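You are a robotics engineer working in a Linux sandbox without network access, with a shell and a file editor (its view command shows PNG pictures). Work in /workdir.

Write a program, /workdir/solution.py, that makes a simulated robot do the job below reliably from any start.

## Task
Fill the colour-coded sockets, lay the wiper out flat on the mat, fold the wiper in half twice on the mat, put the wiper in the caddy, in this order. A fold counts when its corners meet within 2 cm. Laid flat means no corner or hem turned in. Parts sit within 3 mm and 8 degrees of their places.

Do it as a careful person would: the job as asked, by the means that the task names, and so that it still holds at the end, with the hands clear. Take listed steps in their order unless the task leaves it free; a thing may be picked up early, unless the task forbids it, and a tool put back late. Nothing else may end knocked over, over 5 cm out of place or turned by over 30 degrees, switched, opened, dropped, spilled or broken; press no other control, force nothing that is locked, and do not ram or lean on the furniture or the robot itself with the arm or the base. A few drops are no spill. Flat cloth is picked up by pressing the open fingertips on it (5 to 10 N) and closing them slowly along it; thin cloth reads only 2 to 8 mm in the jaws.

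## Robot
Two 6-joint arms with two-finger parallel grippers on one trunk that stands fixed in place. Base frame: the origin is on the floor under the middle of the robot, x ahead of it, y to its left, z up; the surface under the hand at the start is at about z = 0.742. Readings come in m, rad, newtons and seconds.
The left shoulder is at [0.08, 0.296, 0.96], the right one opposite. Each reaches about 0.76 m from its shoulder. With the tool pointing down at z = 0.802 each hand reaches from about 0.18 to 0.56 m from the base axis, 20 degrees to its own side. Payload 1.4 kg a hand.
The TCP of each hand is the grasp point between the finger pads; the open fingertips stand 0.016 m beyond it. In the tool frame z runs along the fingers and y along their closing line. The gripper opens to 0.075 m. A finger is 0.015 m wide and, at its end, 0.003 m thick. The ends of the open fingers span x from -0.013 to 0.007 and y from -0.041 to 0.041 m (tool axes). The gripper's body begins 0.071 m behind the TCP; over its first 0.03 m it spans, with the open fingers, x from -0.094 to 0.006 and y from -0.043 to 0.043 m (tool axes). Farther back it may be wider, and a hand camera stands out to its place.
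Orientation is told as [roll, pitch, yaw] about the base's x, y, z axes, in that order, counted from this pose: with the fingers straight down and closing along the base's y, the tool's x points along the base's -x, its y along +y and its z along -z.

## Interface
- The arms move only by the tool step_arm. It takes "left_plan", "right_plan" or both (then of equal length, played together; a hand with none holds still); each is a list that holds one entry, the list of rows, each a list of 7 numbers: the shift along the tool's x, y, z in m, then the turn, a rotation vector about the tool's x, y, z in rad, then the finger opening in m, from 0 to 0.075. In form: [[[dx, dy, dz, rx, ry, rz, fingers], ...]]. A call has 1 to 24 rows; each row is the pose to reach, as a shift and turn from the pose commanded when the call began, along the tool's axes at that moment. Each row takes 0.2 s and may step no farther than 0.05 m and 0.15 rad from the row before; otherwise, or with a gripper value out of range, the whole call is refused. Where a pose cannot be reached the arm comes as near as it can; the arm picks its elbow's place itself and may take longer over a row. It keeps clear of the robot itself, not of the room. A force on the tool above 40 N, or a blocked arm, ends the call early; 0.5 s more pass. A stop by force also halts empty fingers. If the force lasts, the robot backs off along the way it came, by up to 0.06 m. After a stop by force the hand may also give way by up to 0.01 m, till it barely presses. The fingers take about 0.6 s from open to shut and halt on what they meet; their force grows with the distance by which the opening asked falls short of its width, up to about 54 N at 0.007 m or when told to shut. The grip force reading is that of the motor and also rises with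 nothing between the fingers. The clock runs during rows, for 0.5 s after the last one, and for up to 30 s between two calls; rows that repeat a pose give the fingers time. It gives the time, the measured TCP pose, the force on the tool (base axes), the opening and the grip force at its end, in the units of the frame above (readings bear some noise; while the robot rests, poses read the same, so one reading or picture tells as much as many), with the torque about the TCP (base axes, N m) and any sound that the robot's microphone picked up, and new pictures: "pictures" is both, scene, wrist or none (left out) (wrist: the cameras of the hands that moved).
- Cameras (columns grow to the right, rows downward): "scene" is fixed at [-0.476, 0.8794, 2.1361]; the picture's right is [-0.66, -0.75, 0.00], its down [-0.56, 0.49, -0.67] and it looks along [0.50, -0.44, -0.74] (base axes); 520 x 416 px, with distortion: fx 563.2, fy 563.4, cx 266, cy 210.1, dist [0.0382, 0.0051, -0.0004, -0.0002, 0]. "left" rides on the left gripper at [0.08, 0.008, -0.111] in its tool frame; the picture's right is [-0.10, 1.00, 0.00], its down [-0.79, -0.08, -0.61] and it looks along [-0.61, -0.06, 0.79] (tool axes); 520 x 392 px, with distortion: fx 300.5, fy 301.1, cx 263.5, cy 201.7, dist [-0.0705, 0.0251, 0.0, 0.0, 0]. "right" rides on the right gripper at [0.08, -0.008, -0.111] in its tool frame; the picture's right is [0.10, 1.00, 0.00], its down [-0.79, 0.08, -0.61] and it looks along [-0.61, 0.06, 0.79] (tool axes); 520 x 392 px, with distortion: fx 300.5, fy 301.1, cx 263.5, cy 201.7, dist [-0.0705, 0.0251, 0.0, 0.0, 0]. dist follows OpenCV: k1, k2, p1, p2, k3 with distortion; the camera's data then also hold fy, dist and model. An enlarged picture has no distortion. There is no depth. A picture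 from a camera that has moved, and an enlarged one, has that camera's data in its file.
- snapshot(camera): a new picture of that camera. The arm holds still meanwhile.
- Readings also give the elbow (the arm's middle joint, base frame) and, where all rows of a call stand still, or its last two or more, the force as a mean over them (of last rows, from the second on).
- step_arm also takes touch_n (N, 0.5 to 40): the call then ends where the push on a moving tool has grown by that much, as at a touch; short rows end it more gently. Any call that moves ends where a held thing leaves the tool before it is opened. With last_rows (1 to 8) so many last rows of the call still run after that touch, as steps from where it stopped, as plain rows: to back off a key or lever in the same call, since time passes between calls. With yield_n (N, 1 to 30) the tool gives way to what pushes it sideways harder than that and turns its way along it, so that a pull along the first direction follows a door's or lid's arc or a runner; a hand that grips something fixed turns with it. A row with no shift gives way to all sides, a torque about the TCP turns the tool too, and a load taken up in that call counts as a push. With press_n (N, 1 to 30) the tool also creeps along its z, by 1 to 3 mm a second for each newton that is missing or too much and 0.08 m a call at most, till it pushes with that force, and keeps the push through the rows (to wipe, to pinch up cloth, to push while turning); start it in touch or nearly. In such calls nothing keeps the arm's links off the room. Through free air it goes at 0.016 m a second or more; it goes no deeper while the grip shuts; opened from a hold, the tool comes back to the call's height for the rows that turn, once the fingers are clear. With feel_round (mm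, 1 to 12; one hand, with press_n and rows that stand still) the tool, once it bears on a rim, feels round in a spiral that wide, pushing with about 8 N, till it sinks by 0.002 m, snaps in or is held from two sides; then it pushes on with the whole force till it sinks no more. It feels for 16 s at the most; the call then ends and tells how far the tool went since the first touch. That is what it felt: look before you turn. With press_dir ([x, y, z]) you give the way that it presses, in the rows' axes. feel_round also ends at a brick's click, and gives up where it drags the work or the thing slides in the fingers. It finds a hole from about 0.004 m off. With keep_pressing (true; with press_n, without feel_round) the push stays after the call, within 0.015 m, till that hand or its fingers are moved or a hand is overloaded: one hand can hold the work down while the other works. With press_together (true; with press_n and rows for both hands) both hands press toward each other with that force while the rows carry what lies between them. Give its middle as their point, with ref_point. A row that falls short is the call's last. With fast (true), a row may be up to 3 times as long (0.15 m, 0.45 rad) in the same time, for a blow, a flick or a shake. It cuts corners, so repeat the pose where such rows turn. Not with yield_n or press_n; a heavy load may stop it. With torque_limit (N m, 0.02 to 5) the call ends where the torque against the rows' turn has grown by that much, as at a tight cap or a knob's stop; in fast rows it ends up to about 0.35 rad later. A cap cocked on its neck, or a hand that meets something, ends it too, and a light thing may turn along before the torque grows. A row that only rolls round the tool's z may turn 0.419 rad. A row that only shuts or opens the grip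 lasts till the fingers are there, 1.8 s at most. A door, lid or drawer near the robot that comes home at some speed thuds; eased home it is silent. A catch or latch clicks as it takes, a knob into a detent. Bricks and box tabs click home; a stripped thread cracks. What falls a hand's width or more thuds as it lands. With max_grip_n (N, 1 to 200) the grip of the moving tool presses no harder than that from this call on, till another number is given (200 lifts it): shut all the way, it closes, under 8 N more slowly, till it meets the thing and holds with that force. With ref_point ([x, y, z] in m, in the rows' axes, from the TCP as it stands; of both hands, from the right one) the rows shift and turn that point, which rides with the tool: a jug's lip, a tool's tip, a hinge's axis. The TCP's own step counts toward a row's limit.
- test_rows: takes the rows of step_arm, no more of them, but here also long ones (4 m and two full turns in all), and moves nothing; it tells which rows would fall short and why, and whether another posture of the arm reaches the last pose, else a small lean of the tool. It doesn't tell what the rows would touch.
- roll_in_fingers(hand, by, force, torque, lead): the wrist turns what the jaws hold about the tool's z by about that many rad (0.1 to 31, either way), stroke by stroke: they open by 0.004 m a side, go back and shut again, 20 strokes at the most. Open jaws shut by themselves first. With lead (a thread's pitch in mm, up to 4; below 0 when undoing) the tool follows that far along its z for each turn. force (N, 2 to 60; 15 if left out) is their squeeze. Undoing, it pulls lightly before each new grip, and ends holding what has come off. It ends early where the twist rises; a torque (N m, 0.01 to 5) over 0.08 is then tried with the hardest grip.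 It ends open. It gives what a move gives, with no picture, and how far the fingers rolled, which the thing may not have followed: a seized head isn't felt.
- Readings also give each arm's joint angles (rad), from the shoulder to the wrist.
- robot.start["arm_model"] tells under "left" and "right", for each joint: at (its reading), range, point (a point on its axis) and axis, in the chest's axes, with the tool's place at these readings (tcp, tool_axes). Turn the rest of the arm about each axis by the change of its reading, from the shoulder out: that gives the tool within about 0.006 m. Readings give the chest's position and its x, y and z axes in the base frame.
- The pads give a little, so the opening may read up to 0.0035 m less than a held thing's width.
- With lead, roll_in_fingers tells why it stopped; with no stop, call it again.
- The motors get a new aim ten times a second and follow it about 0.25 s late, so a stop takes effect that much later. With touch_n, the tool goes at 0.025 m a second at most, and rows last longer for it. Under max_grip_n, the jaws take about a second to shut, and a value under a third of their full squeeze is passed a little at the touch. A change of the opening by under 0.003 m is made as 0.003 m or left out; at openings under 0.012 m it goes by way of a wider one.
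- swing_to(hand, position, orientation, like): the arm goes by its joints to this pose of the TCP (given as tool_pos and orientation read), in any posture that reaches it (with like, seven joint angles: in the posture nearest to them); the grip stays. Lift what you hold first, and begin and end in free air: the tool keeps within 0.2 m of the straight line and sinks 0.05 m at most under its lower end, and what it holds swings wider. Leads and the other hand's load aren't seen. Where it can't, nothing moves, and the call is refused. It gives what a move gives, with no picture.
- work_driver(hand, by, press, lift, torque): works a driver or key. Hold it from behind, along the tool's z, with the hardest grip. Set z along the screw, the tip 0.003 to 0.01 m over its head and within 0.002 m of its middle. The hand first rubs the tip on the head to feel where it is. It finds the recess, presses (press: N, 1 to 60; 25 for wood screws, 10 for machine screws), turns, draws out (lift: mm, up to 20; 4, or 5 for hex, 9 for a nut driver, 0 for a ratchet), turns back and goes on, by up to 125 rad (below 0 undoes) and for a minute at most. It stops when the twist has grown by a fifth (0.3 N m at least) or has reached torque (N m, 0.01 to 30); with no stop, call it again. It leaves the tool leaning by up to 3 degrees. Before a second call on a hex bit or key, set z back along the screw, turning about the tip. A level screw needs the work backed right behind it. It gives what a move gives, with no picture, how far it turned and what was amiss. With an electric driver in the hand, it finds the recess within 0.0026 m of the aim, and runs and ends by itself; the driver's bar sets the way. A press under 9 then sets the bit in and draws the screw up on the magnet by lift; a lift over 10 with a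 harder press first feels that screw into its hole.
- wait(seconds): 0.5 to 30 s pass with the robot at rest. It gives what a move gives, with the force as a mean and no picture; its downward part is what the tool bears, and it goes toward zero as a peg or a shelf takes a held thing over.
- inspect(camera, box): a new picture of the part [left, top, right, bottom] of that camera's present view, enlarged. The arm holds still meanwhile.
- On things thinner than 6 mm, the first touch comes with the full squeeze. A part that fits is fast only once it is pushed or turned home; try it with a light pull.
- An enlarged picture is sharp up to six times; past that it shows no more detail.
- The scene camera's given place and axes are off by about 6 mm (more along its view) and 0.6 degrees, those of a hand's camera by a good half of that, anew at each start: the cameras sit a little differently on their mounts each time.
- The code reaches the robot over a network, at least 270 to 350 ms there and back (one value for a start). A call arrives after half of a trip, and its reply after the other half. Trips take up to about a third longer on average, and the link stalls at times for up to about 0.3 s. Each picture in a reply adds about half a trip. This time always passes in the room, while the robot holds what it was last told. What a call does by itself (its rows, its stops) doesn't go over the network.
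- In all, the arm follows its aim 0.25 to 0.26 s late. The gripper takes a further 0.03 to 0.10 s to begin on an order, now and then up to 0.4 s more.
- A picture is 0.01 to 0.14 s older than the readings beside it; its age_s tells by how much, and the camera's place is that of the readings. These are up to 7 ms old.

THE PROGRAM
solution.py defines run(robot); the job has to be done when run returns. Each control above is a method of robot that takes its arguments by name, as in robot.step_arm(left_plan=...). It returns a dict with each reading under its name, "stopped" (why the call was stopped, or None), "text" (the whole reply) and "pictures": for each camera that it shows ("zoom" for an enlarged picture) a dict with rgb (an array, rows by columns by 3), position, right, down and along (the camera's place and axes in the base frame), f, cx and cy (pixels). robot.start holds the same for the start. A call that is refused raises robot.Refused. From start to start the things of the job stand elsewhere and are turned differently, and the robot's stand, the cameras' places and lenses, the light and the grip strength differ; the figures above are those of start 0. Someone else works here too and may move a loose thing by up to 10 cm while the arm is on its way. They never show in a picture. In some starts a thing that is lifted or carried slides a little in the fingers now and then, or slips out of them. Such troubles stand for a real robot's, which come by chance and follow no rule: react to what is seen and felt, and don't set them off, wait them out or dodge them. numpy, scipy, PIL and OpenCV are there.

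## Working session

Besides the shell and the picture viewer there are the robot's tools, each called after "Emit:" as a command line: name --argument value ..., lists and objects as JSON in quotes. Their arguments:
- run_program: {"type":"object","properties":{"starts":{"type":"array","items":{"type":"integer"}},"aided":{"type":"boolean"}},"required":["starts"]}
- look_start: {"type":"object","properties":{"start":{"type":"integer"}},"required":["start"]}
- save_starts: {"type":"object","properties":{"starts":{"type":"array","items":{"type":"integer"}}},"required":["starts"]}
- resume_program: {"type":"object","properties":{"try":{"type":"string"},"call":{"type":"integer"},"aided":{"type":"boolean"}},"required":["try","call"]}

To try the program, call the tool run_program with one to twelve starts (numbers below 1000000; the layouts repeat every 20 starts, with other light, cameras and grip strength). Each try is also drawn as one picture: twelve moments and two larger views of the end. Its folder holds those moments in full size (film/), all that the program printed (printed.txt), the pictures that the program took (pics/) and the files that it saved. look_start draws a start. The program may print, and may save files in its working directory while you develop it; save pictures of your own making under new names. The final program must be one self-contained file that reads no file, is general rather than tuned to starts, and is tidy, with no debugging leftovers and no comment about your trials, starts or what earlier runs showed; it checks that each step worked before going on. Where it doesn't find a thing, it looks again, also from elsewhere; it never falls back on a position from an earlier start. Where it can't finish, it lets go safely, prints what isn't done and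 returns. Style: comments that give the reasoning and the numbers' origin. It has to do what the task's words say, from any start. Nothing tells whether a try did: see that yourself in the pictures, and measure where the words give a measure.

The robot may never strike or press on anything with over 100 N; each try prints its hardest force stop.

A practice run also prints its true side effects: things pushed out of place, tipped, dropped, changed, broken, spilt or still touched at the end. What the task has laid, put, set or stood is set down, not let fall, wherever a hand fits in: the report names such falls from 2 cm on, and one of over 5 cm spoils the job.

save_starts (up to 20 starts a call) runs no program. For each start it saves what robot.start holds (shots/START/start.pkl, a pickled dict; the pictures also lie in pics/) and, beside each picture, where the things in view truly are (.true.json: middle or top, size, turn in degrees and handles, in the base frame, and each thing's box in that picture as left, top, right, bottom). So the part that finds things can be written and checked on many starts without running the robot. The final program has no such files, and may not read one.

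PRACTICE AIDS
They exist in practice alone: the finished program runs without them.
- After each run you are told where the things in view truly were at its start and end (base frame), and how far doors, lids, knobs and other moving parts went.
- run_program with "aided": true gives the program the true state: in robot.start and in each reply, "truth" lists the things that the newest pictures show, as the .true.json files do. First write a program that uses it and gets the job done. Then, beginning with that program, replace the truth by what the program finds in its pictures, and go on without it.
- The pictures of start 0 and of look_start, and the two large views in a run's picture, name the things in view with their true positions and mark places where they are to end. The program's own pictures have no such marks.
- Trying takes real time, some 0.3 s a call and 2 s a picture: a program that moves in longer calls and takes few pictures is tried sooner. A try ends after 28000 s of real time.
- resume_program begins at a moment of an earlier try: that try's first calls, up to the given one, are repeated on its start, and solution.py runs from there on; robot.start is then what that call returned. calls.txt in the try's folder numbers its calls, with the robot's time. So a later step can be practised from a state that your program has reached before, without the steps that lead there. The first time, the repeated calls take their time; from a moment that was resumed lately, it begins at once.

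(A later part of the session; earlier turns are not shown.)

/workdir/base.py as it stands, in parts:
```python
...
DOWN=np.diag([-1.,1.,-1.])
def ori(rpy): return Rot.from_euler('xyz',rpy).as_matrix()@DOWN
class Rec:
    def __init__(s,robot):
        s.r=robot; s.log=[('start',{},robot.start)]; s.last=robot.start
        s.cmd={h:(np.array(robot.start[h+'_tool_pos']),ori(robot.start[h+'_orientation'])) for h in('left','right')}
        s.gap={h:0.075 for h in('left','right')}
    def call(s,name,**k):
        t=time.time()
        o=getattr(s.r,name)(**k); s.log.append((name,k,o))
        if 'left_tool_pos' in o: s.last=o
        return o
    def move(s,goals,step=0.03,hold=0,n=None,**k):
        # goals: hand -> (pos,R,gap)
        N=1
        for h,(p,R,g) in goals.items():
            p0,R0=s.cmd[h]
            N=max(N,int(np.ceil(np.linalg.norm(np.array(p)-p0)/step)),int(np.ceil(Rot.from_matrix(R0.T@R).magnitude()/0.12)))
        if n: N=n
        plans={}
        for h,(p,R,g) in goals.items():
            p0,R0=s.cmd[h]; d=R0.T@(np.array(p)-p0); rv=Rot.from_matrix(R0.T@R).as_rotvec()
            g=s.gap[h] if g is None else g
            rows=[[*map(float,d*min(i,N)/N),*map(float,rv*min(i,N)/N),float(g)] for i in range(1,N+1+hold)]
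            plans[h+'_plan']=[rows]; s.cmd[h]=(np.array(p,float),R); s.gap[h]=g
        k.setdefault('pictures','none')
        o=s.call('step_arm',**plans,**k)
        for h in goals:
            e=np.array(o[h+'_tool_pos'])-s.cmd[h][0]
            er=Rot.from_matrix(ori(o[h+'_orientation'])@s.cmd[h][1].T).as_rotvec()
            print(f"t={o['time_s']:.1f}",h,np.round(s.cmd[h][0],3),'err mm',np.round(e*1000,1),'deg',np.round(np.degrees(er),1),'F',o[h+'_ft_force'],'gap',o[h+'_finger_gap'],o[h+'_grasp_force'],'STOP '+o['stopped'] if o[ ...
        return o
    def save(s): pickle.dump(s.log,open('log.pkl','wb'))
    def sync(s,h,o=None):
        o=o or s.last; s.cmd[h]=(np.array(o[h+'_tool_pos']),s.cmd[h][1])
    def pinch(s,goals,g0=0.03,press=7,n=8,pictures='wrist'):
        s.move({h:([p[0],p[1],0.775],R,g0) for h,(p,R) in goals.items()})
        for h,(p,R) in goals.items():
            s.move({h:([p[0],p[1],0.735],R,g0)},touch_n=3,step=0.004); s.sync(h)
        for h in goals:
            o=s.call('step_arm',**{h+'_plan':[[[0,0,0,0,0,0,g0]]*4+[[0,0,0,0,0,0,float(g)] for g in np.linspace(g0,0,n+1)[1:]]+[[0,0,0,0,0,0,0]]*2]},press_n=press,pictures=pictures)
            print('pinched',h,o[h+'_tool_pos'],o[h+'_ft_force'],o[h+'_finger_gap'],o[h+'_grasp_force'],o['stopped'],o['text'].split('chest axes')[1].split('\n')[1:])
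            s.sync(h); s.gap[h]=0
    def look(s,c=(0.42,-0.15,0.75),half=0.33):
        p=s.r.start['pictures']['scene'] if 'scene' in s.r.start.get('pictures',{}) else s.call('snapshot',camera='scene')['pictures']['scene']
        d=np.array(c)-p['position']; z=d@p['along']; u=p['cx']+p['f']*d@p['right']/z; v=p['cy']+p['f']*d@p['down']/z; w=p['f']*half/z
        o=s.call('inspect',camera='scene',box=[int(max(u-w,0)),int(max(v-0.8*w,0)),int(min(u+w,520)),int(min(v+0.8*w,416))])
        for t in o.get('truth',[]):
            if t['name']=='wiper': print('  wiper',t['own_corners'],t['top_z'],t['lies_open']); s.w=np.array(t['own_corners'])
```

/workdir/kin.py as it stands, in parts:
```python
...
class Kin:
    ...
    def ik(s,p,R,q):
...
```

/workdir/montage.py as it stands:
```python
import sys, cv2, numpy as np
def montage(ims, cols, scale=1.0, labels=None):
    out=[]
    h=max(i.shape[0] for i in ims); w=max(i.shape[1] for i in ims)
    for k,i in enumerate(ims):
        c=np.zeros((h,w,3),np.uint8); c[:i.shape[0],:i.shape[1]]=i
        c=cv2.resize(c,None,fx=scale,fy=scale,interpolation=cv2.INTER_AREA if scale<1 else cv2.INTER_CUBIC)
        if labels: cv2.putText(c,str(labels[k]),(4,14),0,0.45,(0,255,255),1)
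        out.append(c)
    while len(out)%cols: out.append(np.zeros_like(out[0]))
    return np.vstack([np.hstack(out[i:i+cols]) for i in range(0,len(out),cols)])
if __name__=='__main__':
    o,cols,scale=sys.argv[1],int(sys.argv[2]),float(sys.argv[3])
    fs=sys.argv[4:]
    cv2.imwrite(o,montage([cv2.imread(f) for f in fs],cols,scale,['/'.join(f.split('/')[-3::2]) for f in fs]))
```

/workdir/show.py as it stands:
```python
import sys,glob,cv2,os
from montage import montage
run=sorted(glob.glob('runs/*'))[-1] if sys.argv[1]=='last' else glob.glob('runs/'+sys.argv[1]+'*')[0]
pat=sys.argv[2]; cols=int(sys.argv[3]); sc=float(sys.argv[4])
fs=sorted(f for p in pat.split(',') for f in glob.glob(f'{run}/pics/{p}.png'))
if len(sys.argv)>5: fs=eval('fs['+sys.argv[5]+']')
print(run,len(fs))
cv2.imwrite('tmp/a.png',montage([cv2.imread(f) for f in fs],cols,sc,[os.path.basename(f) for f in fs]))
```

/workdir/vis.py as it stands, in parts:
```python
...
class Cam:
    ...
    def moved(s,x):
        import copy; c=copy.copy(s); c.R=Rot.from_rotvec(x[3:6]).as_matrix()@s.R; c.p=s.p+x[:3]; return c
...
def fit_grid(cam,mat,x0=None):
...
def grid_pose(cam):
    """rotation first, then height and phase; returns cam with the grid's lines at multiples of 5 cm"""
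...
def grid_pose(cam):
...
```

View /workdir/tmp/a.png

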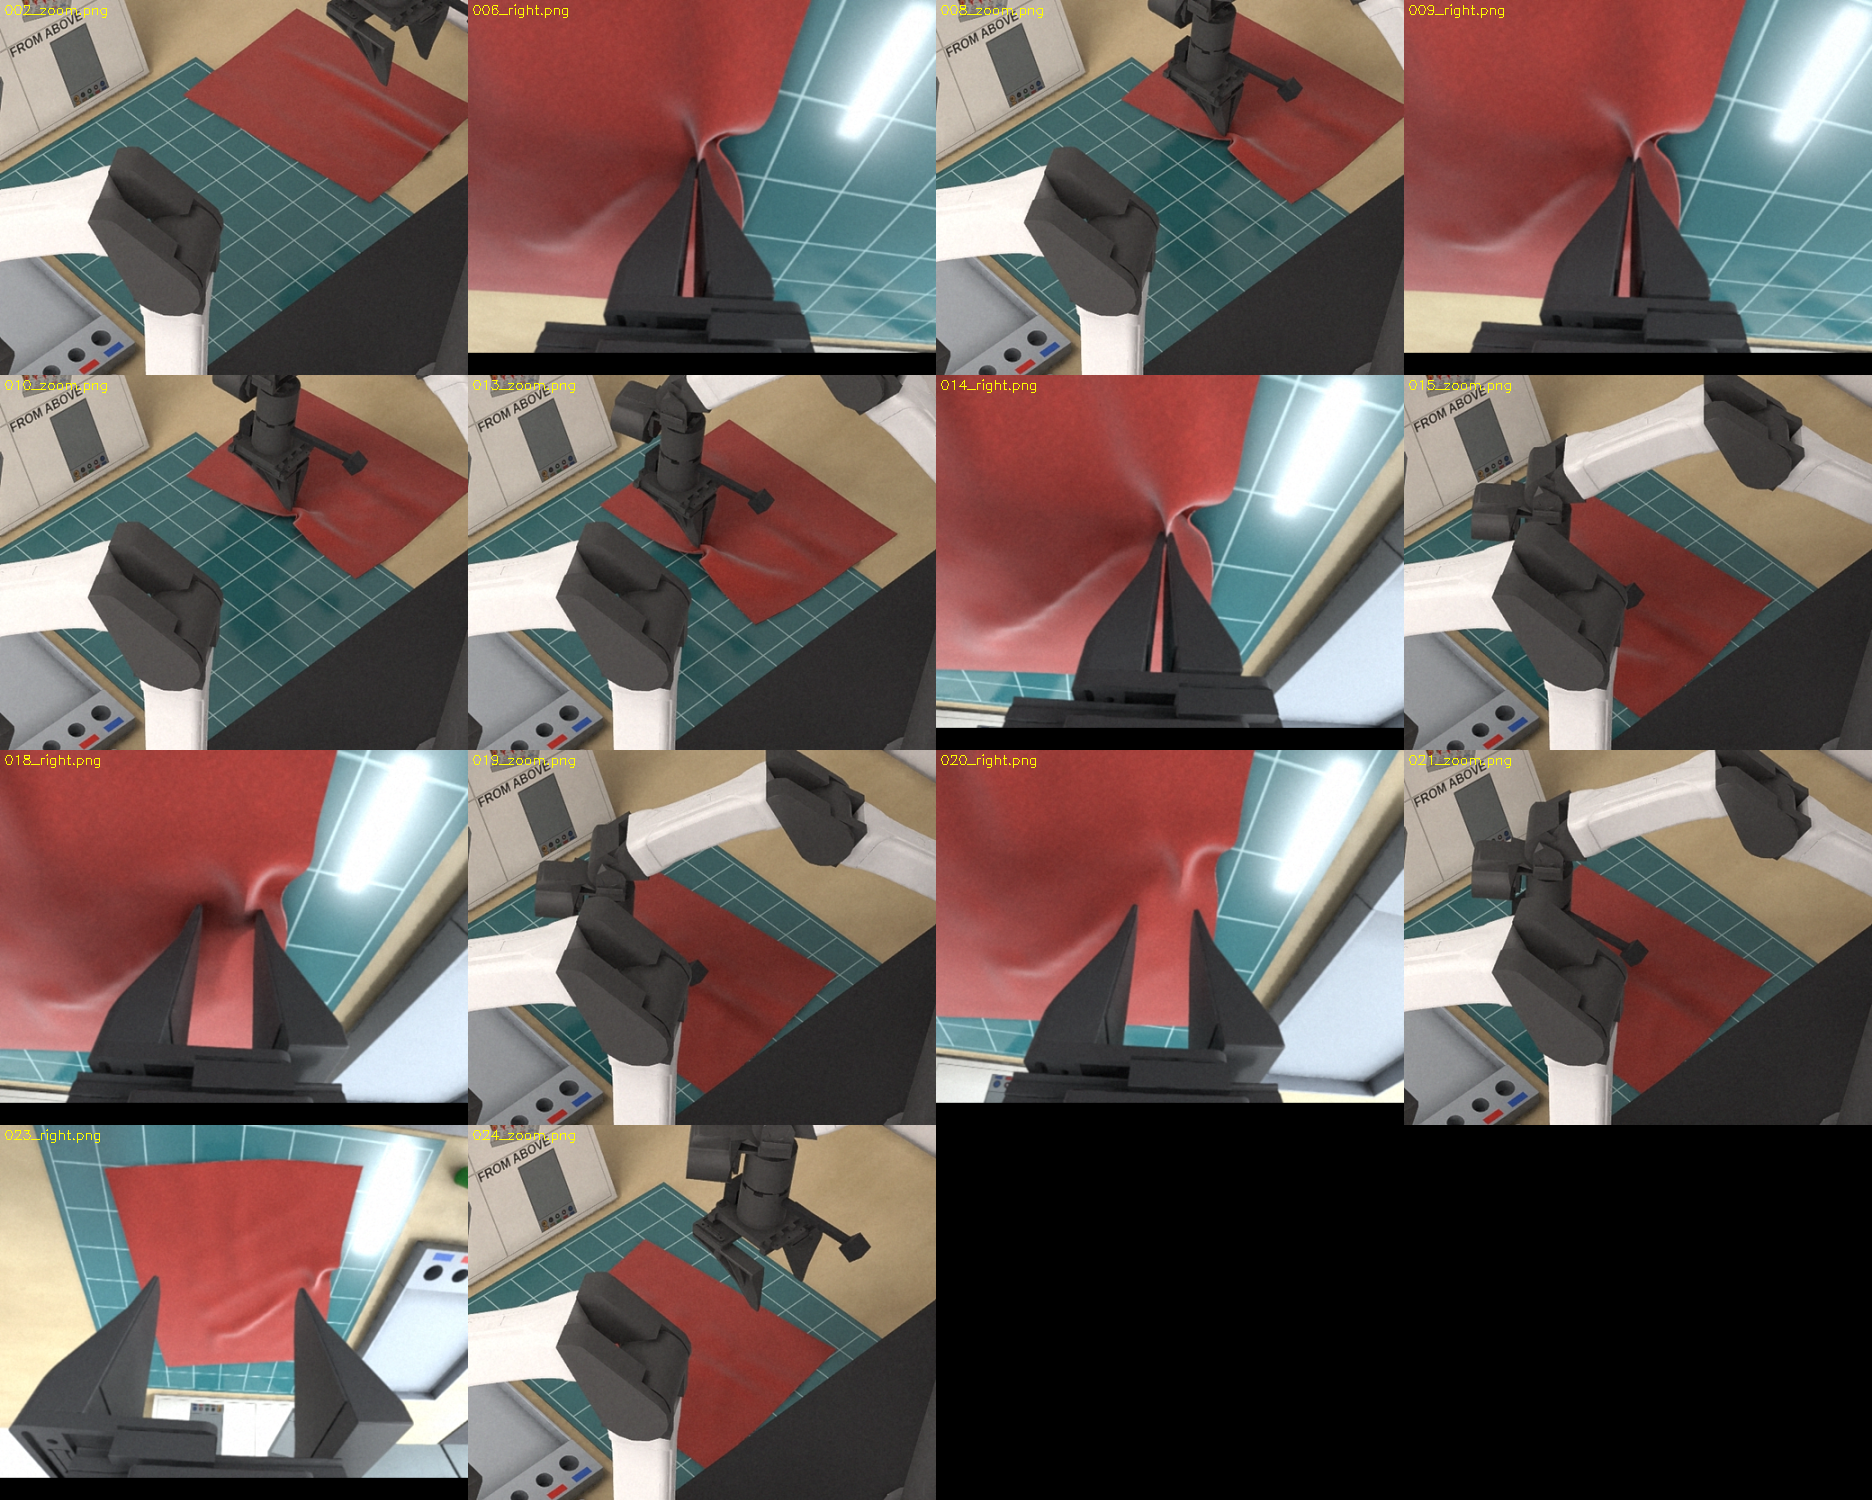

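```bash
cd /workdir; python3 - <<'E'
s=open('base.py').read()
s=s.replace("""            print(f"t={o['time_s']:.1f}",h,""","""            if s.verbose: print(f"t={o['time_s']:.1f}",h,""").replace("class Rec:\n","class Rec:\n    verbose=False\n")
s=s.replace("s.sync(h); s.gap[h]=0","s.sync(h); s.gap[h]=0; s.cmd[h]=(s.cmd[h][0]-[0,0,0.018],s.cmd[h][1])")
s+='''    def path(s,paths,**k):
        # paths: hand -> list of (p,R,gap)
        n=len(next(iter(paths.values())))
        for a in range(0,n,24):
            plans={}
            for h,P in paths.items():
                p0,R0=s.cmd[h]; P=P[a:a+24]
                plans[h+'_plan']=[[[*map(float,R0.T@(p-p0)),*map(float,Rot.from_matrix(R0.T@R).as_rotvec()),float(g)] for p,R,g in P]]
                s.cmd[h]=(np.array(P[-1][0]),P[-1][1]); s.gap[h]=P[-1][2]
            o=s.call('step_arm',**plans,**{'pictures':'none',**k})
            if o['stopped'] or 'short' in o['text']: print('STOP',o['stopped'],o['text'].split('chest axes')[1].split('\\n')[1:])
        return o
def variant():
    try: n=int(open('/workdir/tmp/variant').read())
    except Exception as e: print(e); n=0
    try: open('/workdir/tmp/variant','w').write(str(n+1))
    except Exception as e: print(e)
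    print('variant',n); return n
'''
open('base.py','w').write(s)
E
echo 0 > tmp/variant; chmod 666 tmp/variant
cat base.py > solution.py; cat >> solution.py <<'E'
def run(robot):
    r=Rec(robot); v=variant()
    try:
        a=np.array([0.413,-0.192,0.76])+[0.003,-0.006,0]; b=np.array([0.376,0.083,0.76])+[0.003,-0.006,0]
        u=(b-a)/np.linalg.norm(b-a); yaw=0.145
        R=ori([0,0,yaw])
        r.move({'right':([0.4,-0.17,0.82],R,0.04)})
        r.pinch({'right':(a+u*0.016,R)},g0=0.04)
        r.look()
        a=a+u*0.016; b=b-u*0.016
        P=[]
        N=24
        for t in np.linspace(0,1,N+1)[1:]:
            p=a+(b-a)*(1-np.cos(np.pi*t))/2+[0,0,0.10*np.sin(np.pi*t)+0.008]
            P.append((p,R@Rot.from_rotvec([0.5*t,0,0]).as_matrix(),0))
        for i in range(0,N,6):
            r.path({'right':P[i:i+6]},pictures='wrist'); r.look()
        p,R1=r.cmd['right']
        r.move({'right':(p,R1,0.03)},hold=2,pictures='wrist'); r.look()
        r.move({'right':(p+u*0.02+[0,0,0.05],R1,0.03)},step=0.01,pictures='wrist'); 
        r.move({'right':([0.26,-0.15,0.97],ori([0,0,0]),0.075)},pictures='wrist'); r.look()
    finally:
        r.save()
E
```

```text
(no output)
```

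Emit:
resume_program --try "004_start0" --call 19 --aided true

```text
start 0: the program ran to its end; ended at 66 s after 25 calls; force stops 0; side effects: none; picture: runs/005_start0/film.png
truly, at the start (base frame, m): oil dropper middle [0.234, 0.334, 0.782], turned 131.0 degrees; tip brush middle [0.233, 0.413, 0.776], turned 118.0 degrees; green gauge middle [0.215, 0.179, 0.773], turned -56.0 degrees; red gauge middle [0.249, 0.243, 0.773], turned -59.0 degrees; wax stick middle [0.323, 0.478, 0.771], turned -139.0 degrees; wiper middle [0.451, -0.362, 0.742], its own corners [[0.273, -0.248, 0.744], [0.298, -0.513, 0.742], [0.635, -0.481, 0.741], [0.603, -0.205, 0.743]], 99% lying open; mat top [0.42, -0.07, 0.742], turned -90.0 degrees; caddy top [0.488, 0.275, 0.744], turned -90.0 degrees; caddy middle [0.46, 0.275, 0.752], turned -90.0 degrees
truly, at the end (base frame, m): oil dropper middle [0.234, 0.334, 0.782], turned 131.0 degrees; tip brush middle [0.233, 0.413, 0.776], turned 118.0 degrees; red gauge middle [0.249, 0.243, 0.773], turned -59.0 degrees; wax stick middle [0.323, 0.478, 0.771], turned -139.0 degrees; wiper middle [0.387, -0.023, 0.747], its own corners [[0.217, 0.041, 0.743], [0.361, -0.125, 0.744], [0.435, -0.095, 0.743], [0.541, 0.082, 0.743]], 55% lying open; mat top [0.42, -0.07, 0.742], turned -90.0 degrees; caddy top [0.488, 0.275, 0.744], turned -90.0 degrees; caddy middle [0.46, 0.275, 0.752], turned -90.0 degrees
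variant 0
pinched right [0.4139, -0.1799, 0.7586] [-1.0, -0.7, 7.8] 0.0029 9.3 None []
  wiper [[0.221, 0.051, 0.743], [0.253, -0.224, 0.744], [0.58, -0.177, 0.743], [0.533, 0.098, 0.743]] 0.759 0.95
  wiper [[0.219, 0.042, 0.743], [0.304, -0.214, 0.744], [0.53, -0.192, 0.743], [0.541, 0.082, 0.743]] 0.834 0.83
  wiper [[0.218, 0.041, 0.743], [0.36, -0.135, 0.743], [0.446, -0.122, 0.743], [0.541, 0.082, 0.743]] 0.865 0.6
STOP None []
  wiper [[0.217, 0.041, 0.743], [0.366, -0.114, 0.743], [0.429, -0.093, 0.743], [0.541, 0.082, 0.743]] 0.859 0.55
STOP None []
  wiper [[0.217, 0.041, 0.743], [0.366, -0.113, 0.743], [0.429, -0.093, 0.743], [0.541, 0.082, 0.743]] 0.855 0.55
  wiper [[0.217, 0.041, 0.743], [0.361, -0.125, 0.744], [0.435, -0.095, 0.743], [0.541, 0.082, 0.743]] 0.777 0.55
  wiper [[0.217, 0.041, 0.743], [0.361, -0.125, 0.744], [0.435, -0.095, 0.743], [0.541, 0.082, 0.743]] 0.777 0.55
```

```bash
cd /workdir; cat tmp/variant; python3 show.py last '*zoom,*right' 4 0.9 -16:
```

```text
1runs/005_start0 16
```

View /workdir/tmp/a.png

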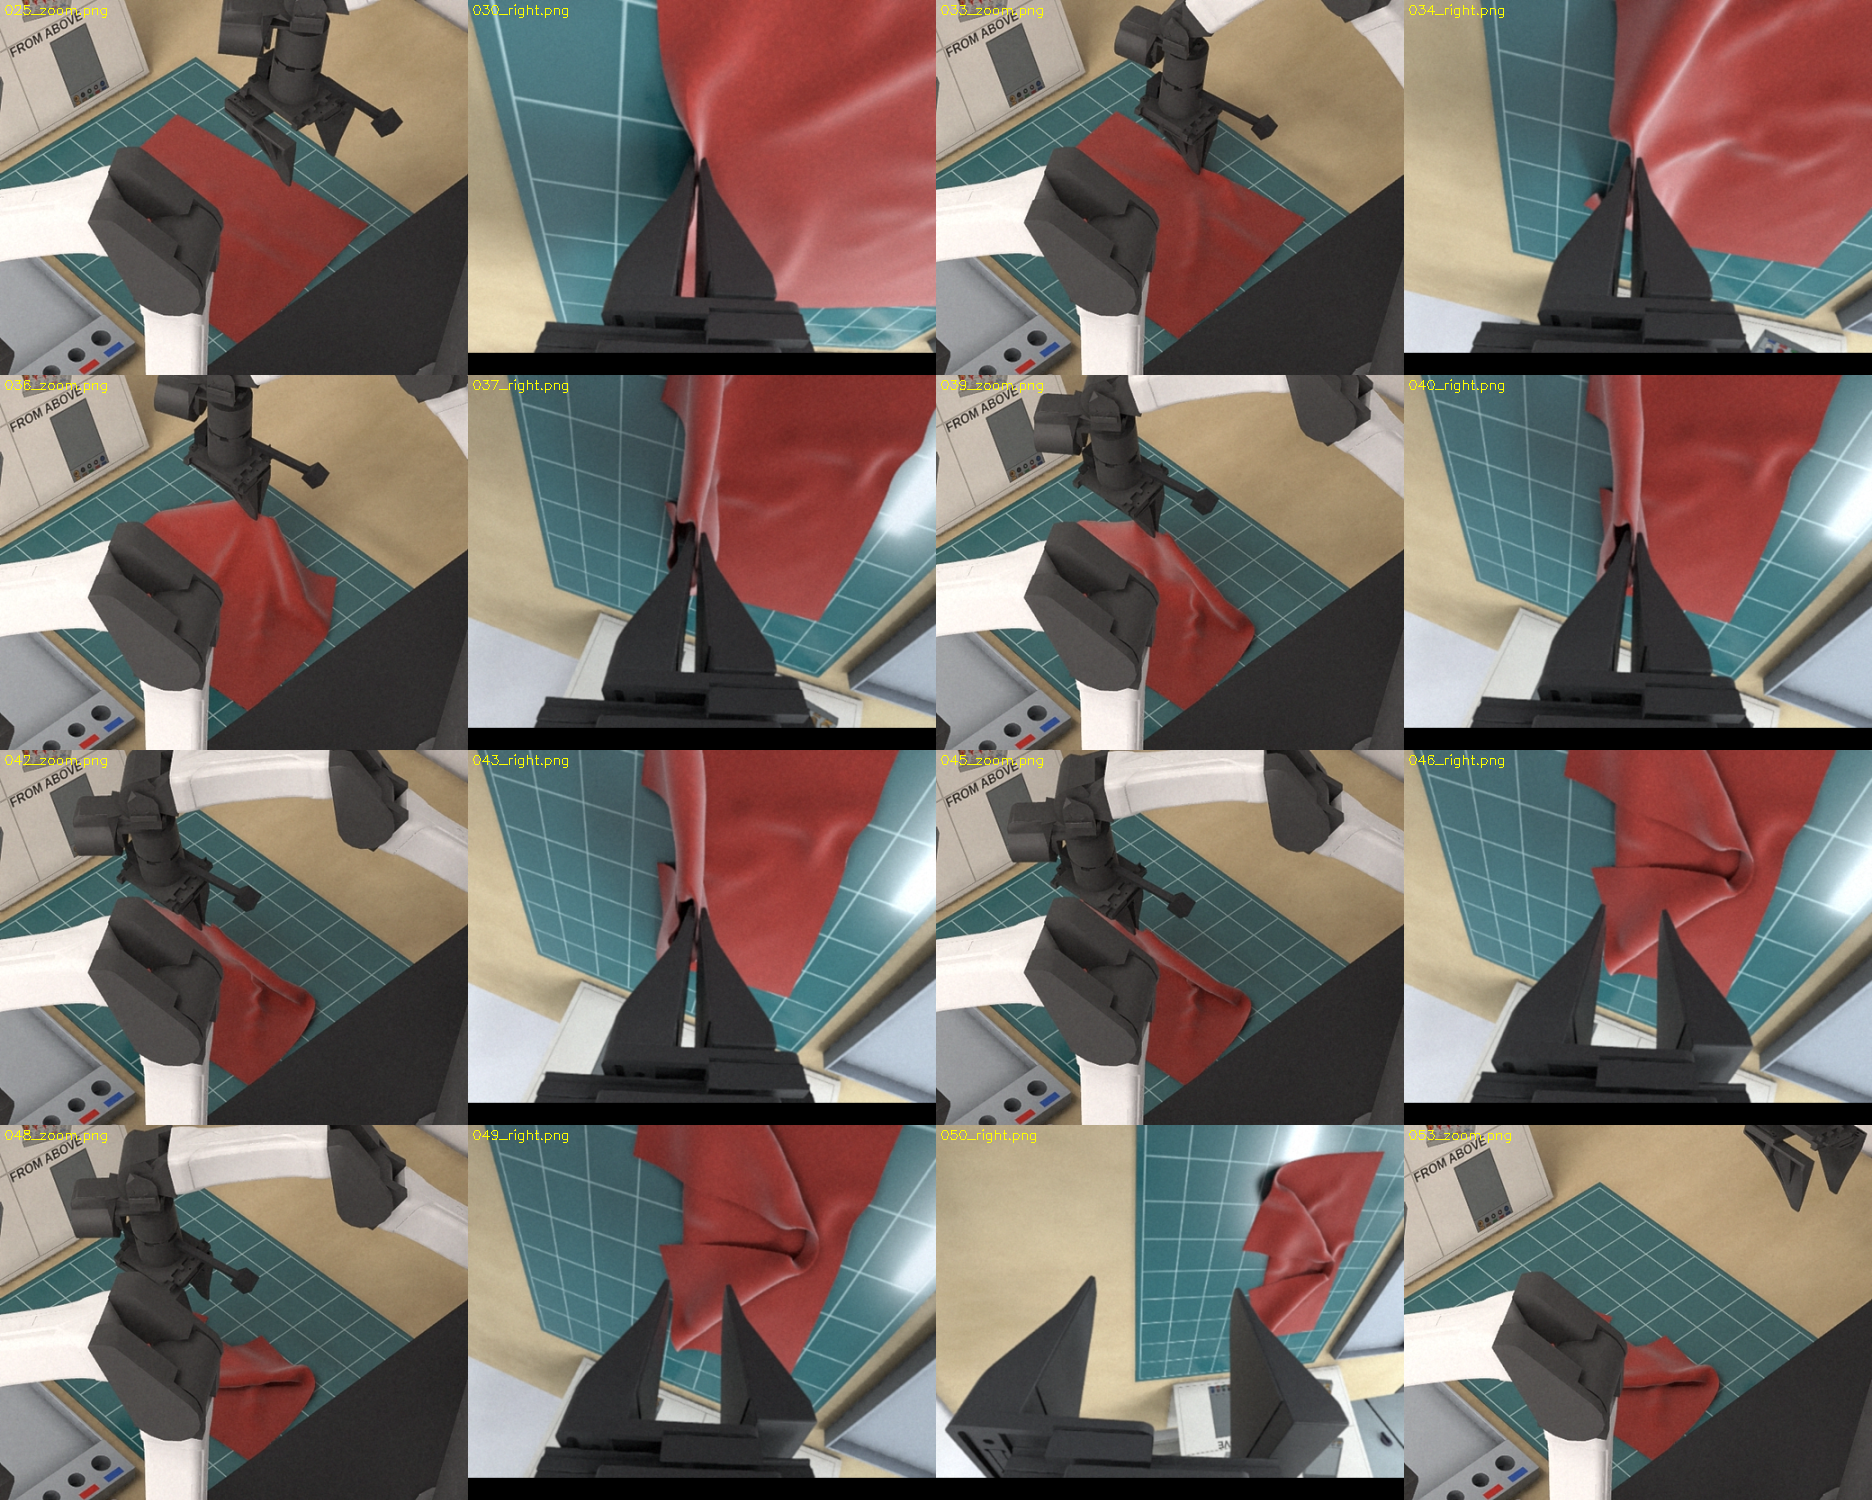

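```bash
cd /workdir; cat >> base.py <<'E'
def tool(yaw,tilt=0,roll=0): return Rot.from_euler('ZYX',[yaw,-tilt,roll]).as_matrix()@DOWN
E
cat kin.py base.py > solution.py; cat >> solution.py <<'E'
def run(robot):
    r=Rec(robot); rng=np.random.default_rng(1)
    K={h:Kin(robot.start,h) for h in('left','right')}
    mat=[t for t in robot.start['truth'] if t['name']=='mat'][0]['top']
    try:
        for h,sg in (('left',1),('right',-1)):
            r.move({'left':([0.25,0.42,0.95],ori([0,0,0]),None),'right':([0.25,-0.42,0.95],ori([0,0,0]),None)})
            n=0
            while n<22:
                yaw=-sg*rng.uniform(-0.3,1.7); tilt=rng.uniform(-0.2,0.6); R=tool(yaw,tilt,rng.uniform(-0.2,0.2))
                p=np.array([mat[0]+rng.uniform(-0.22,0.08),mat[1]+sg*rng.uniform(-0.1,0.22),rng.uniform(0.83,0.93)])
                q=K[h].ik(p,R,K[h].at)
                if q is None or q[2]<0.6 or np.min(np.minimum(q-K[h].lim[:,0],K[h].lim[:,1]-q))<0.1: continue
                if (p+R@[0.08,0,-0.111])[0]<0.2: continue
                try: o=r.move({h:(p,R,None)},pictures='wrist',step=0.04); n+=1
                except robot.Refused as e: print(e); continue
                if 'short' in o['text']: print(o['text'].split('\n')[-1]); r.cmd[h]=(np.array(o[h+'_tool_pos']),ori(o[h+'_orientation']))
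            # fingertips
            R=tool(-sg*0.7,0); p=np.array([mat[0]-0.1,mat[1]+sg*0.1,0.80])
            r.move({h:(p,R,None)},step=0.04,pictures='wrist')
            r.call('inspect',camera=h,box=[160,100,370,258])
            for g in (0.04,0.0):
                r.move({h:(p,R,g)},hold=3,pictures='wrist'); r.call('inspect',camera=h,box=[200,120,330,218])
            o=r.move({h:(p-[0,0,0.07],R,0)},touch_n=3,step=0.005,pictures='wrist'); r.sync(h)
            r.move({h:(p+[0,0,0.1],R,0.075)}); r.sync(h)
    finally:
        r.save()
E
```

```text
(no output)
```

Emit:
run_program --starts '[8,12,15]' --aided true

```text
start 8: the program ran to its end; ended at 149 s after 62 calls; force stops 0; side effects: none; picture: runs/006_start8/film.png
truly, at the start (base frame, m): oil dropper middle [0.349, 0.432, 0.782], turned 120.0 degrees; tip brush middle [0.327, 0.147, 0.776], turned -83.0 degrees; green gauge middle [0.431, 0.418, 0.773], turned 163.0 degrees; red gauge middle [0.324, 0.371, 0.773], turned 39.0 degrees; wax stick middle [0.345, 0.293, 0.771], turned -27.0 degrees; wiper middle [0.506, -0.387, 0.742], its own corners [[0.34, -0.255, 0.744], [0.339, -0.522, 0.742], [0.676, -0.524, 0.741], [0.674, -0.246, 0.743]], 99% lying open; mat top [0.52, -0.12, 0.742], turned -90.0 degrees; caddy top [0.588, 0.225, 0.744], turned -90.0 degrees; caddy middle [0.56, 0.225, 0.752], turned -90.0 degrees
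truly, at the end (base frame, m): oil dropper middle [0.349, 0.432, 0.782], turned 120.0 degrees; tip brush middle [0.327, 0.147, 0.776], turned -83.0 degrees; green gauge middle [0.431, 0.418, 0.773], turned 163.0 degrees; red gauge middle [0.324, 0.371, 0.773], turned 39.0 degrees; wax stick middle [0.345, 0.293, 0.771], turned -27.0 degrees; wiper middle [0.506, -0.387, 0.742], its own corners [[0.34, -0.255, 0.744], [0.339, -0.522, 0.742], [0.676, -0.524, 0.741], [0.674, -0.246, 0.743]], 99% lying open; mat top [0.52, -0.12, 0.742], turned -90.0 degrees; caddy top [0.588, 0.225, 0.744], turned -90.0 degrees; caddy middle [0.56, 0.225, 0.752], turned -90.0 degrees

start 12: the program ran to its end; ended at 151 s after 62 calls; force stops 0; side effects: none; picture: runs/006_start12/film.png
truly, at the start (base frame, m): oil dropper middle [0.37, 0.428, 0.782], turned -7.0 degrees; tip brush middle [0.31, 0.383, 0.776], turned -170.0 degrees; green gauge middle [0.318, 0.448, 0.773], turned -103.0 degrees; red gauge middle [0.246, 0.38, 0.773], turned 104.0 degrees; wax stick middle [0.295, 0.314, 0.771], turned -47.0 degrees; wiper middle [0.513, -0.455, 0.741], its own corners [[0.334, -0.343, 0.742], [0.362, -0.609, 0.742], [0.698, -0.572, 0.741], [0.663, -0.296, 0.741]], 99% lying open; mat top [0.47, -0.07, 0.742], turned -90.0 degrees; caddy top [0.538, 0.275, 0.744], turned -90.0 degrees; caddy middle [0.51, 0.275, 0.752], turned -90.0 degrees
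truly, at the end (base frame, m): oil dropper middle [0.37, 0.428, 0.782], turned -7.0 degrees; tip brush middle [0.31, 0.383, 0.776], turned -170.0 degrees; green gauge middle [0.318, 0.448, 0.773], turned -103.0 degrees; red gauge middle [0.246, 0.38, 0.773], turned 104.0 degrees; wax stick middle [0.295, 0.314, 0.771], turned -47.0 degrees; wiper middle [0.513, -0.455, 0.741], its own corners [[0.334, -0.343, 0.742], [0.362, -0.609, 0.742], [0.698, -0.572, 0.741], [0.663, -0.296, 0.741]], 99% lying open; mat top [0.47, -0.07, 0.742], turned -90.0 degrees; caddy middle [0.51, 0.275, 0.752], turned -90.0 degrees

start 15: the program ran to its end; ended at 148 s after 62 calls; force stops 0; side effects: none; picture: runs/006_start15/film.png
truly, at the start (base frame, m): oil dropper middle [0.399, 0.428, 0.782], turned 24.0 degrees; tip brush middle [0.332, 0.428, 0.776], turned -46.0 degrees; green gauge middle [0.31, 0.304, 0.773], turned -88.0 degrees; red gauge middle [0.305, 0.19, 0.773], turned -80.0 degrees; wax stick middle [0.262, 0.303, 0.771], turned 6.0 degrees; wiper middle [0.42, -0.393, 0.742], its own corners [[0.221, -0.321, 0.742], [0.305, -0.575, 0.742], [0.626, -0.468, 0.741], [0.533, -0.206, 0.743]], 99% lying open; mat top [0.47, -0.07, 0.742], turned -90.0 degrees; caddy top [0.538, 0.275, 0.744], turned -90.0 degrees; caddy middle [0.51, 0.275, 0.752], turned -90.0 degrees
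truly, at the end (base frame, m): oil dropper middle [0.399, 0.428, 0.782], turned 24.0 degrees; tip brush middle [0.332, 0.428, 0.776], turned -46.0 degrees; green gauge middle [0.31, 0.304, 0.773], turned -88.0 degrees; red gauge middle [0.305, 0.19, 0.773], turned -80.0 degrees; wax stick middle [0.262, 0.303, 0.771], turned 6.0 degrees; wiper middle [0.42, -0.393, 0.742], its own corners [[0.221, -0.321, 0.742], [0.305, -0.575, 0.742], [0.626, -0.468, 0.741], [0.533, -0.206, 0.743]], 99% lying open; mat top [0.47, -0.07, 0.742], turned -90.0 degrees; caddy top [0.538, 0.275, 0.744], turned -90.0 degrees; caddy middle [0.51, 0.275, 0.752], turned -90.0 degrees
```

```bash
cd /workdir; ls runs
```

```text
002_start1
003_start0
004_start0
005_start0
006_start12
006_start15
006_start8
```

```bash
cd /workdir; cat > t3.py <<'E'
from vis import *; from kin import *; from base import ori
data={}
for s in (8,12,15):
    L=pickle.load(open(f'runs/006_start{s}/log.pkl','rb'))
    mat=np.array([t for t in L[0][2]['truth'] if t['name']=='mat'][0]['top'][:2])
    for h in ('left','right'):
        k=Kin(L[0][2],h); D=[]; pq=None
        for n,a,o in L:
            if h+'_tool_pos' not in o: continue
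            q=np.array(o[h+'_joint angles'])[J]; dq=q-pq if pq is not None else q*0; pq=q
            if h not in o.get('pictures',{}) or n=='start': continue
            cam=Cam(o['pictures'][h]); g=grid_pose(cam)
            if g is None: print('none'); continue
            w,H,ph=g; t=((ph+mat+[0.025,0]-cam.p[:2])+0.025)%0.05-0.025
            x,*ql=fit_grid(cam,mat,np.r_[t,0.742+H-cam.p[2],w])
            if ql[1]<0.8: print('bad',s,h,ql); continue
            D.append(dict(q=q,dq=dq,cam=cam,true=cam.moved(x),x=x,p=np.array(o[h+'_tool_pos']),R=ori(o[h+'_orientation']),F=o[h+'_ft_force']))
        for d in D: d['cam'].rgb=d['true'].rgb=None
        data[s,h]=(k,D)
pickle.dump(data,open('tmp/cal.pkl','wb'))
E
python3 t3.py
cat > t4.py <<'E'
from vis import *; from kin import *
np.set_printoptions(linewidth=200,suppress=True,precision=2)
data=pickle.load(open('tmp/cal.pkl','rb'))
def grav(k,q):
    p,R,ax,pt=k.fk(q,True)
    cs=[(1,(pt[1]+pt[2])/2,1.2),(2,(pt[2]+pt[3])/2,0.9),(3,pt[4],0.4),(4,pt[5],0.4),(5,p+R@[-0.04,0,-0.09],0.7)]
    return np.array([sum(np.cross(c-pt[j],[0,0,-9.81*m])@ax[j] for i,c,m in cs if i>=j) for j in range(6)])
for key,(k,D) in data.items():
  for mode in (0,1,2,3):
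    G=[grav(k,d['q']) for d in D]
    def res(x,raw=False):
        out=[]
        for d,g in zip(D,G):
            dq=x[:6]+(x[12:18]*g if mode in(1,3) else 0)+(x[18:24]*np.tanh(d['dq']/0.02) if mode>=2 else 0)
            p0,R0=k.fk(d['q']); p1,R1=k.fk(d['q']+dq); dR=R1@R0.T
            c=d['cam']; pc=p1+dR@(c.p-p0)+R1@x[6:9]; Rc=Rot.from_rotvec(R1@x[9:12]).as_matrix()@dR@c.R
            out.append(np.r_[(pc-d['true'].p)*1000,np.degrees(Rot.from_matrix(Rc@d['true'].R.T).as_rotvec())])
        out=np.array(out)
        if raw: return out
        return np.r_[(out*[1,1,1,5,5,5]).ravel(),x[:6]/0.05,x[6:9]/0.003,x[9:12]/0.005,x[12:]/0.02]
    r=least_squares(res,np.zeros(24),loss='soft_l1',x_scale=0.01); x=r.x
    print(key,mode,len(D),'rms',res(x,True).std(0),'dq',np.degrees(x[:6]),'mount',x[6:9]*1000,np.degrees(x[9:12]))
    if mode==3: print('     sag',np.degrees(x[12:18]),'play',np.degrees(x[18:]))
E
python3 t4.py
```

```text
(8, 'left') 0 26 rms [1.68 2.91 2.41 0.49 0.44 0.23] dq [ 0.58 -1.46  2.43 -3.11  0.86  3.43] mount [ 2.76 -0.66  0.08] [-0.32  0.09 -0.01]
(8, 'left') 1 26 rms [1.63 2.88 1.95 0.52 0.45 0.23] dq [ 0.62 -3.16  2.4  -2.97  0.86  3.47] mount [ 2.63 -0.39  1.99] [-0.31 -0.07 -0.01]
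(8, 'left') 2 26 rms [1.75 2.77 2.38 0.46 0.43 0.22] dq [ 0.57 -1.39  2.38 -3.14  0.87  3.43] mount [ 3.1  -0.6  -0.23] [-0.31  0.07 -0.01]
(8, 'left') 3 26 rms [1.7  2.8  1.88 0.47 0.44 0.22] dq [ 0.6  -3.31  2.92 -3.23  0.87  3.46] mount [ 2.94 -0.37  1.41] [-0.3   0.03 -0.01]
     sag [-0.    0.17 -0.1   0.59  0.69  0.15] play [ 0.07 -0.17 -0.21 -0.12 -0.06 -0.13]
(8, 'right') 0 26 rms [1.98 4.42 4.16 0.25 0.6  0.16] dq [ 0.8  -3.88  5.5  -6.79  0.36 -1.12] mount [ 0.57  0.46 -1.52] [ 0.14 -0.08 -0.02]
(8, 'right') 1 26 rms [2.1  4.43 2.76 0.29 0.74 0.15] dq [ 0.85 -5.72  7.52 -6.52  0.55 -1.06] mount [0.73 0.29 0.66] [ 0.01 -0.37 -0.02]
(8, 'right') 2 26 rms [1.91 4.22 4.1  0.26 0.61 0.16] dq [ 0.85 -3.91  5.48 -6.78  0.37 -1.09] mount [ 0.62  0.33 -1.38] [ 0.13 -0.08 -0.02]
(8, 'right') 3 26 rms [2.08 4.16 2.57 0.28 0.78 0.17] dq [ 0.89 -5.76  8.38 -6.74  0.61 -1.05] mount [0.57 0.23 0.34] [-0.04 -0.37 -0.02]
     sag [ 0.    0.21 -0.67  1.58  0.74 -0.07] play [ 0.09 -0.05 -0.08  0.11 -0.02 -0.11]
(12, 'left') 0 26 rms [1.55 3.34 3.35 0.39 0.24 0.32] dq [ 0.66 -2.55  4.42 -5.29 -0.83  1.81] mount [ 0.49 -0.24 -3.92] [-0.27 -0.38 -0.01]
(12, 'left') 1 26 rms [1.44 3.4  1.62 0.41 0.31 0.29] dq [ 0.72 -5.47  6.03 -5.07 -0.68  1.89] mount [ 0.61  0.23 -0.13] [-0.03 -0.61 -0.02]
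(12, 'left') 2 26 rms [1.46 3.41 2.83 0.38 0.25 0.23] dq [ 0.68 -2.43  4.37 -5.36 -0.82  1.87] mount [ 0.79 -0.34 -4.1 ] [-0.26 -0.41 -0.01]
(12, 'left') 3 26 rms [1.31 3.5  1.51 0.35 0.33 0.22] dq [ 0.73 -5.41  5.65 -5.12 -0.68  1.95] mount [ 0.95  0.12 -0.63] [-0.06 -0.46 -0.02]
     sag [ 0.    0.26 -0.3   0.95  0.62  0.16] play [-0.02 -0.09 -0.24 -0.26 -0.22 -0.19]
(12, 'right') 0 26 rms [1.67 5.33 2.42 0.27 0.37 0.26] dq [-1.43  2.88 -2.92  4.85 -1.21 -0.27] mount [ -3.3   -3.33 -12.57] [-0.29 -0.11  0.04]
(12, 'right') 1 26 rms [1.66 5.29 2.15 0.27 0.31 0.26] dq [-1.41  3.88 -3.67  4.54 -1.25 -0.25] mount [ -3.15  -3.59 -13.6 ] [-0.23 -0.16  0.04]
(12, 'right') 2 26 rms [1.36 4.51 2.52 0.24 0.35 0.23] dq [-1.43  3.25 -3.29  4.93 -1.23 -0.28] mount [ -1.97  -3.07 -13.43] [-0.26 -0.21  0.04]
(12, 'right') 3 26 rms [1.37 4.46 2.19 0.27 0.3  0.23] dq [-1.43  4.06 -4.01  4.66 -1.27 -0.27] mount [ -1.89  -3.12 -13.69] [-0.2  -0.17  0.04]
     sag [-0.   -0.09  0.17  0.38  0.27 -0.02] play [-0.33 -0.03  0.05 -0.11 -0.08 -0.24]
(15, 'left') 0 26 rms [1.29 2.19 2.11 0.31 0.17 0.25] dq [ 1.27 -1.8   3.4  -4.33  1.96  1.4 ] mount [ 1.5  -2.79 -1.37] [-0.17 -0.02  0.03]
(15, 'left') 1 26 rms [1.17 2.22 0.97 0.29 0.22 0.24] dq [ 1.32 -3.91  4.22 -4.19  2.07  1.47] mount [ 1.54 -2.5   1.34] [-0.03 -0.08  0.03]
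(15, 'left') 2 26 rms [0.99 2.24 1.83 0.31 0.17 0.17] dq [ 1.33 -1.82  3.37 -4.27  1.98  1.51] mount [ 1.65 -2.59 -0.9 ] [-0.17 -0.05  0.03]
(15, 'left') 3 26 rms [0.84 2.31 1.   0.27 0.23 0.16] dq [ 1.39 -3.91  3.96 -4.15  2.08  1.57] mount [ 1.74 -2.29  1.45] [-0.04 -0.02  0.02]
     sag [-0.    0.18 -0.14  0.64  0.34  0.1 ] play [-0.11 -0.04 -0.13 -0.15 -0.15 -0.14]
(15, 'right') 0 26 rms [1.54 2.51 1.88 0.3  0.26 0.23] dq [ 0.56 -1.89  2.52 -3.57 -0.28 -3.75] mount [2.94 3.23 4.83] [-0.1  -0.17 -0.07]
(15, 'right') 1 26 rms [1.43 2.46 1.32 0.28 0.25 0.22] dq [ 0.57 -3.19  2.77 -3.24 -0.23 -3.73] mount [3.12 3.2  7.35] [-0.12 -0.29 -0.07]
(15, 'right') 2 26 rms [1.38 2.52 1.79 0.29 0.22 0.19] dq [ 0.56 -1.95  2.49 -3.4  -0.27 -3.75] mount [3.05 3.51 5.54] [-0.12 -0.25 -0.07]
(15, 'right') 3 26 rms [1.32 2.49 1.29 0.26 0.24 0.19] dq [ 0.57 -3.13  2.79 -3.17 -0.22 -3.73] mount [3.26 3.42 7.48] [-0.14 -0.32 -0.07]
     sag [ 0.    0.11 -0.12  0.77  1.05 -0.  ] play [-0.04 -0.03 -0.08 -0.09 -0.12 -0.16]
```

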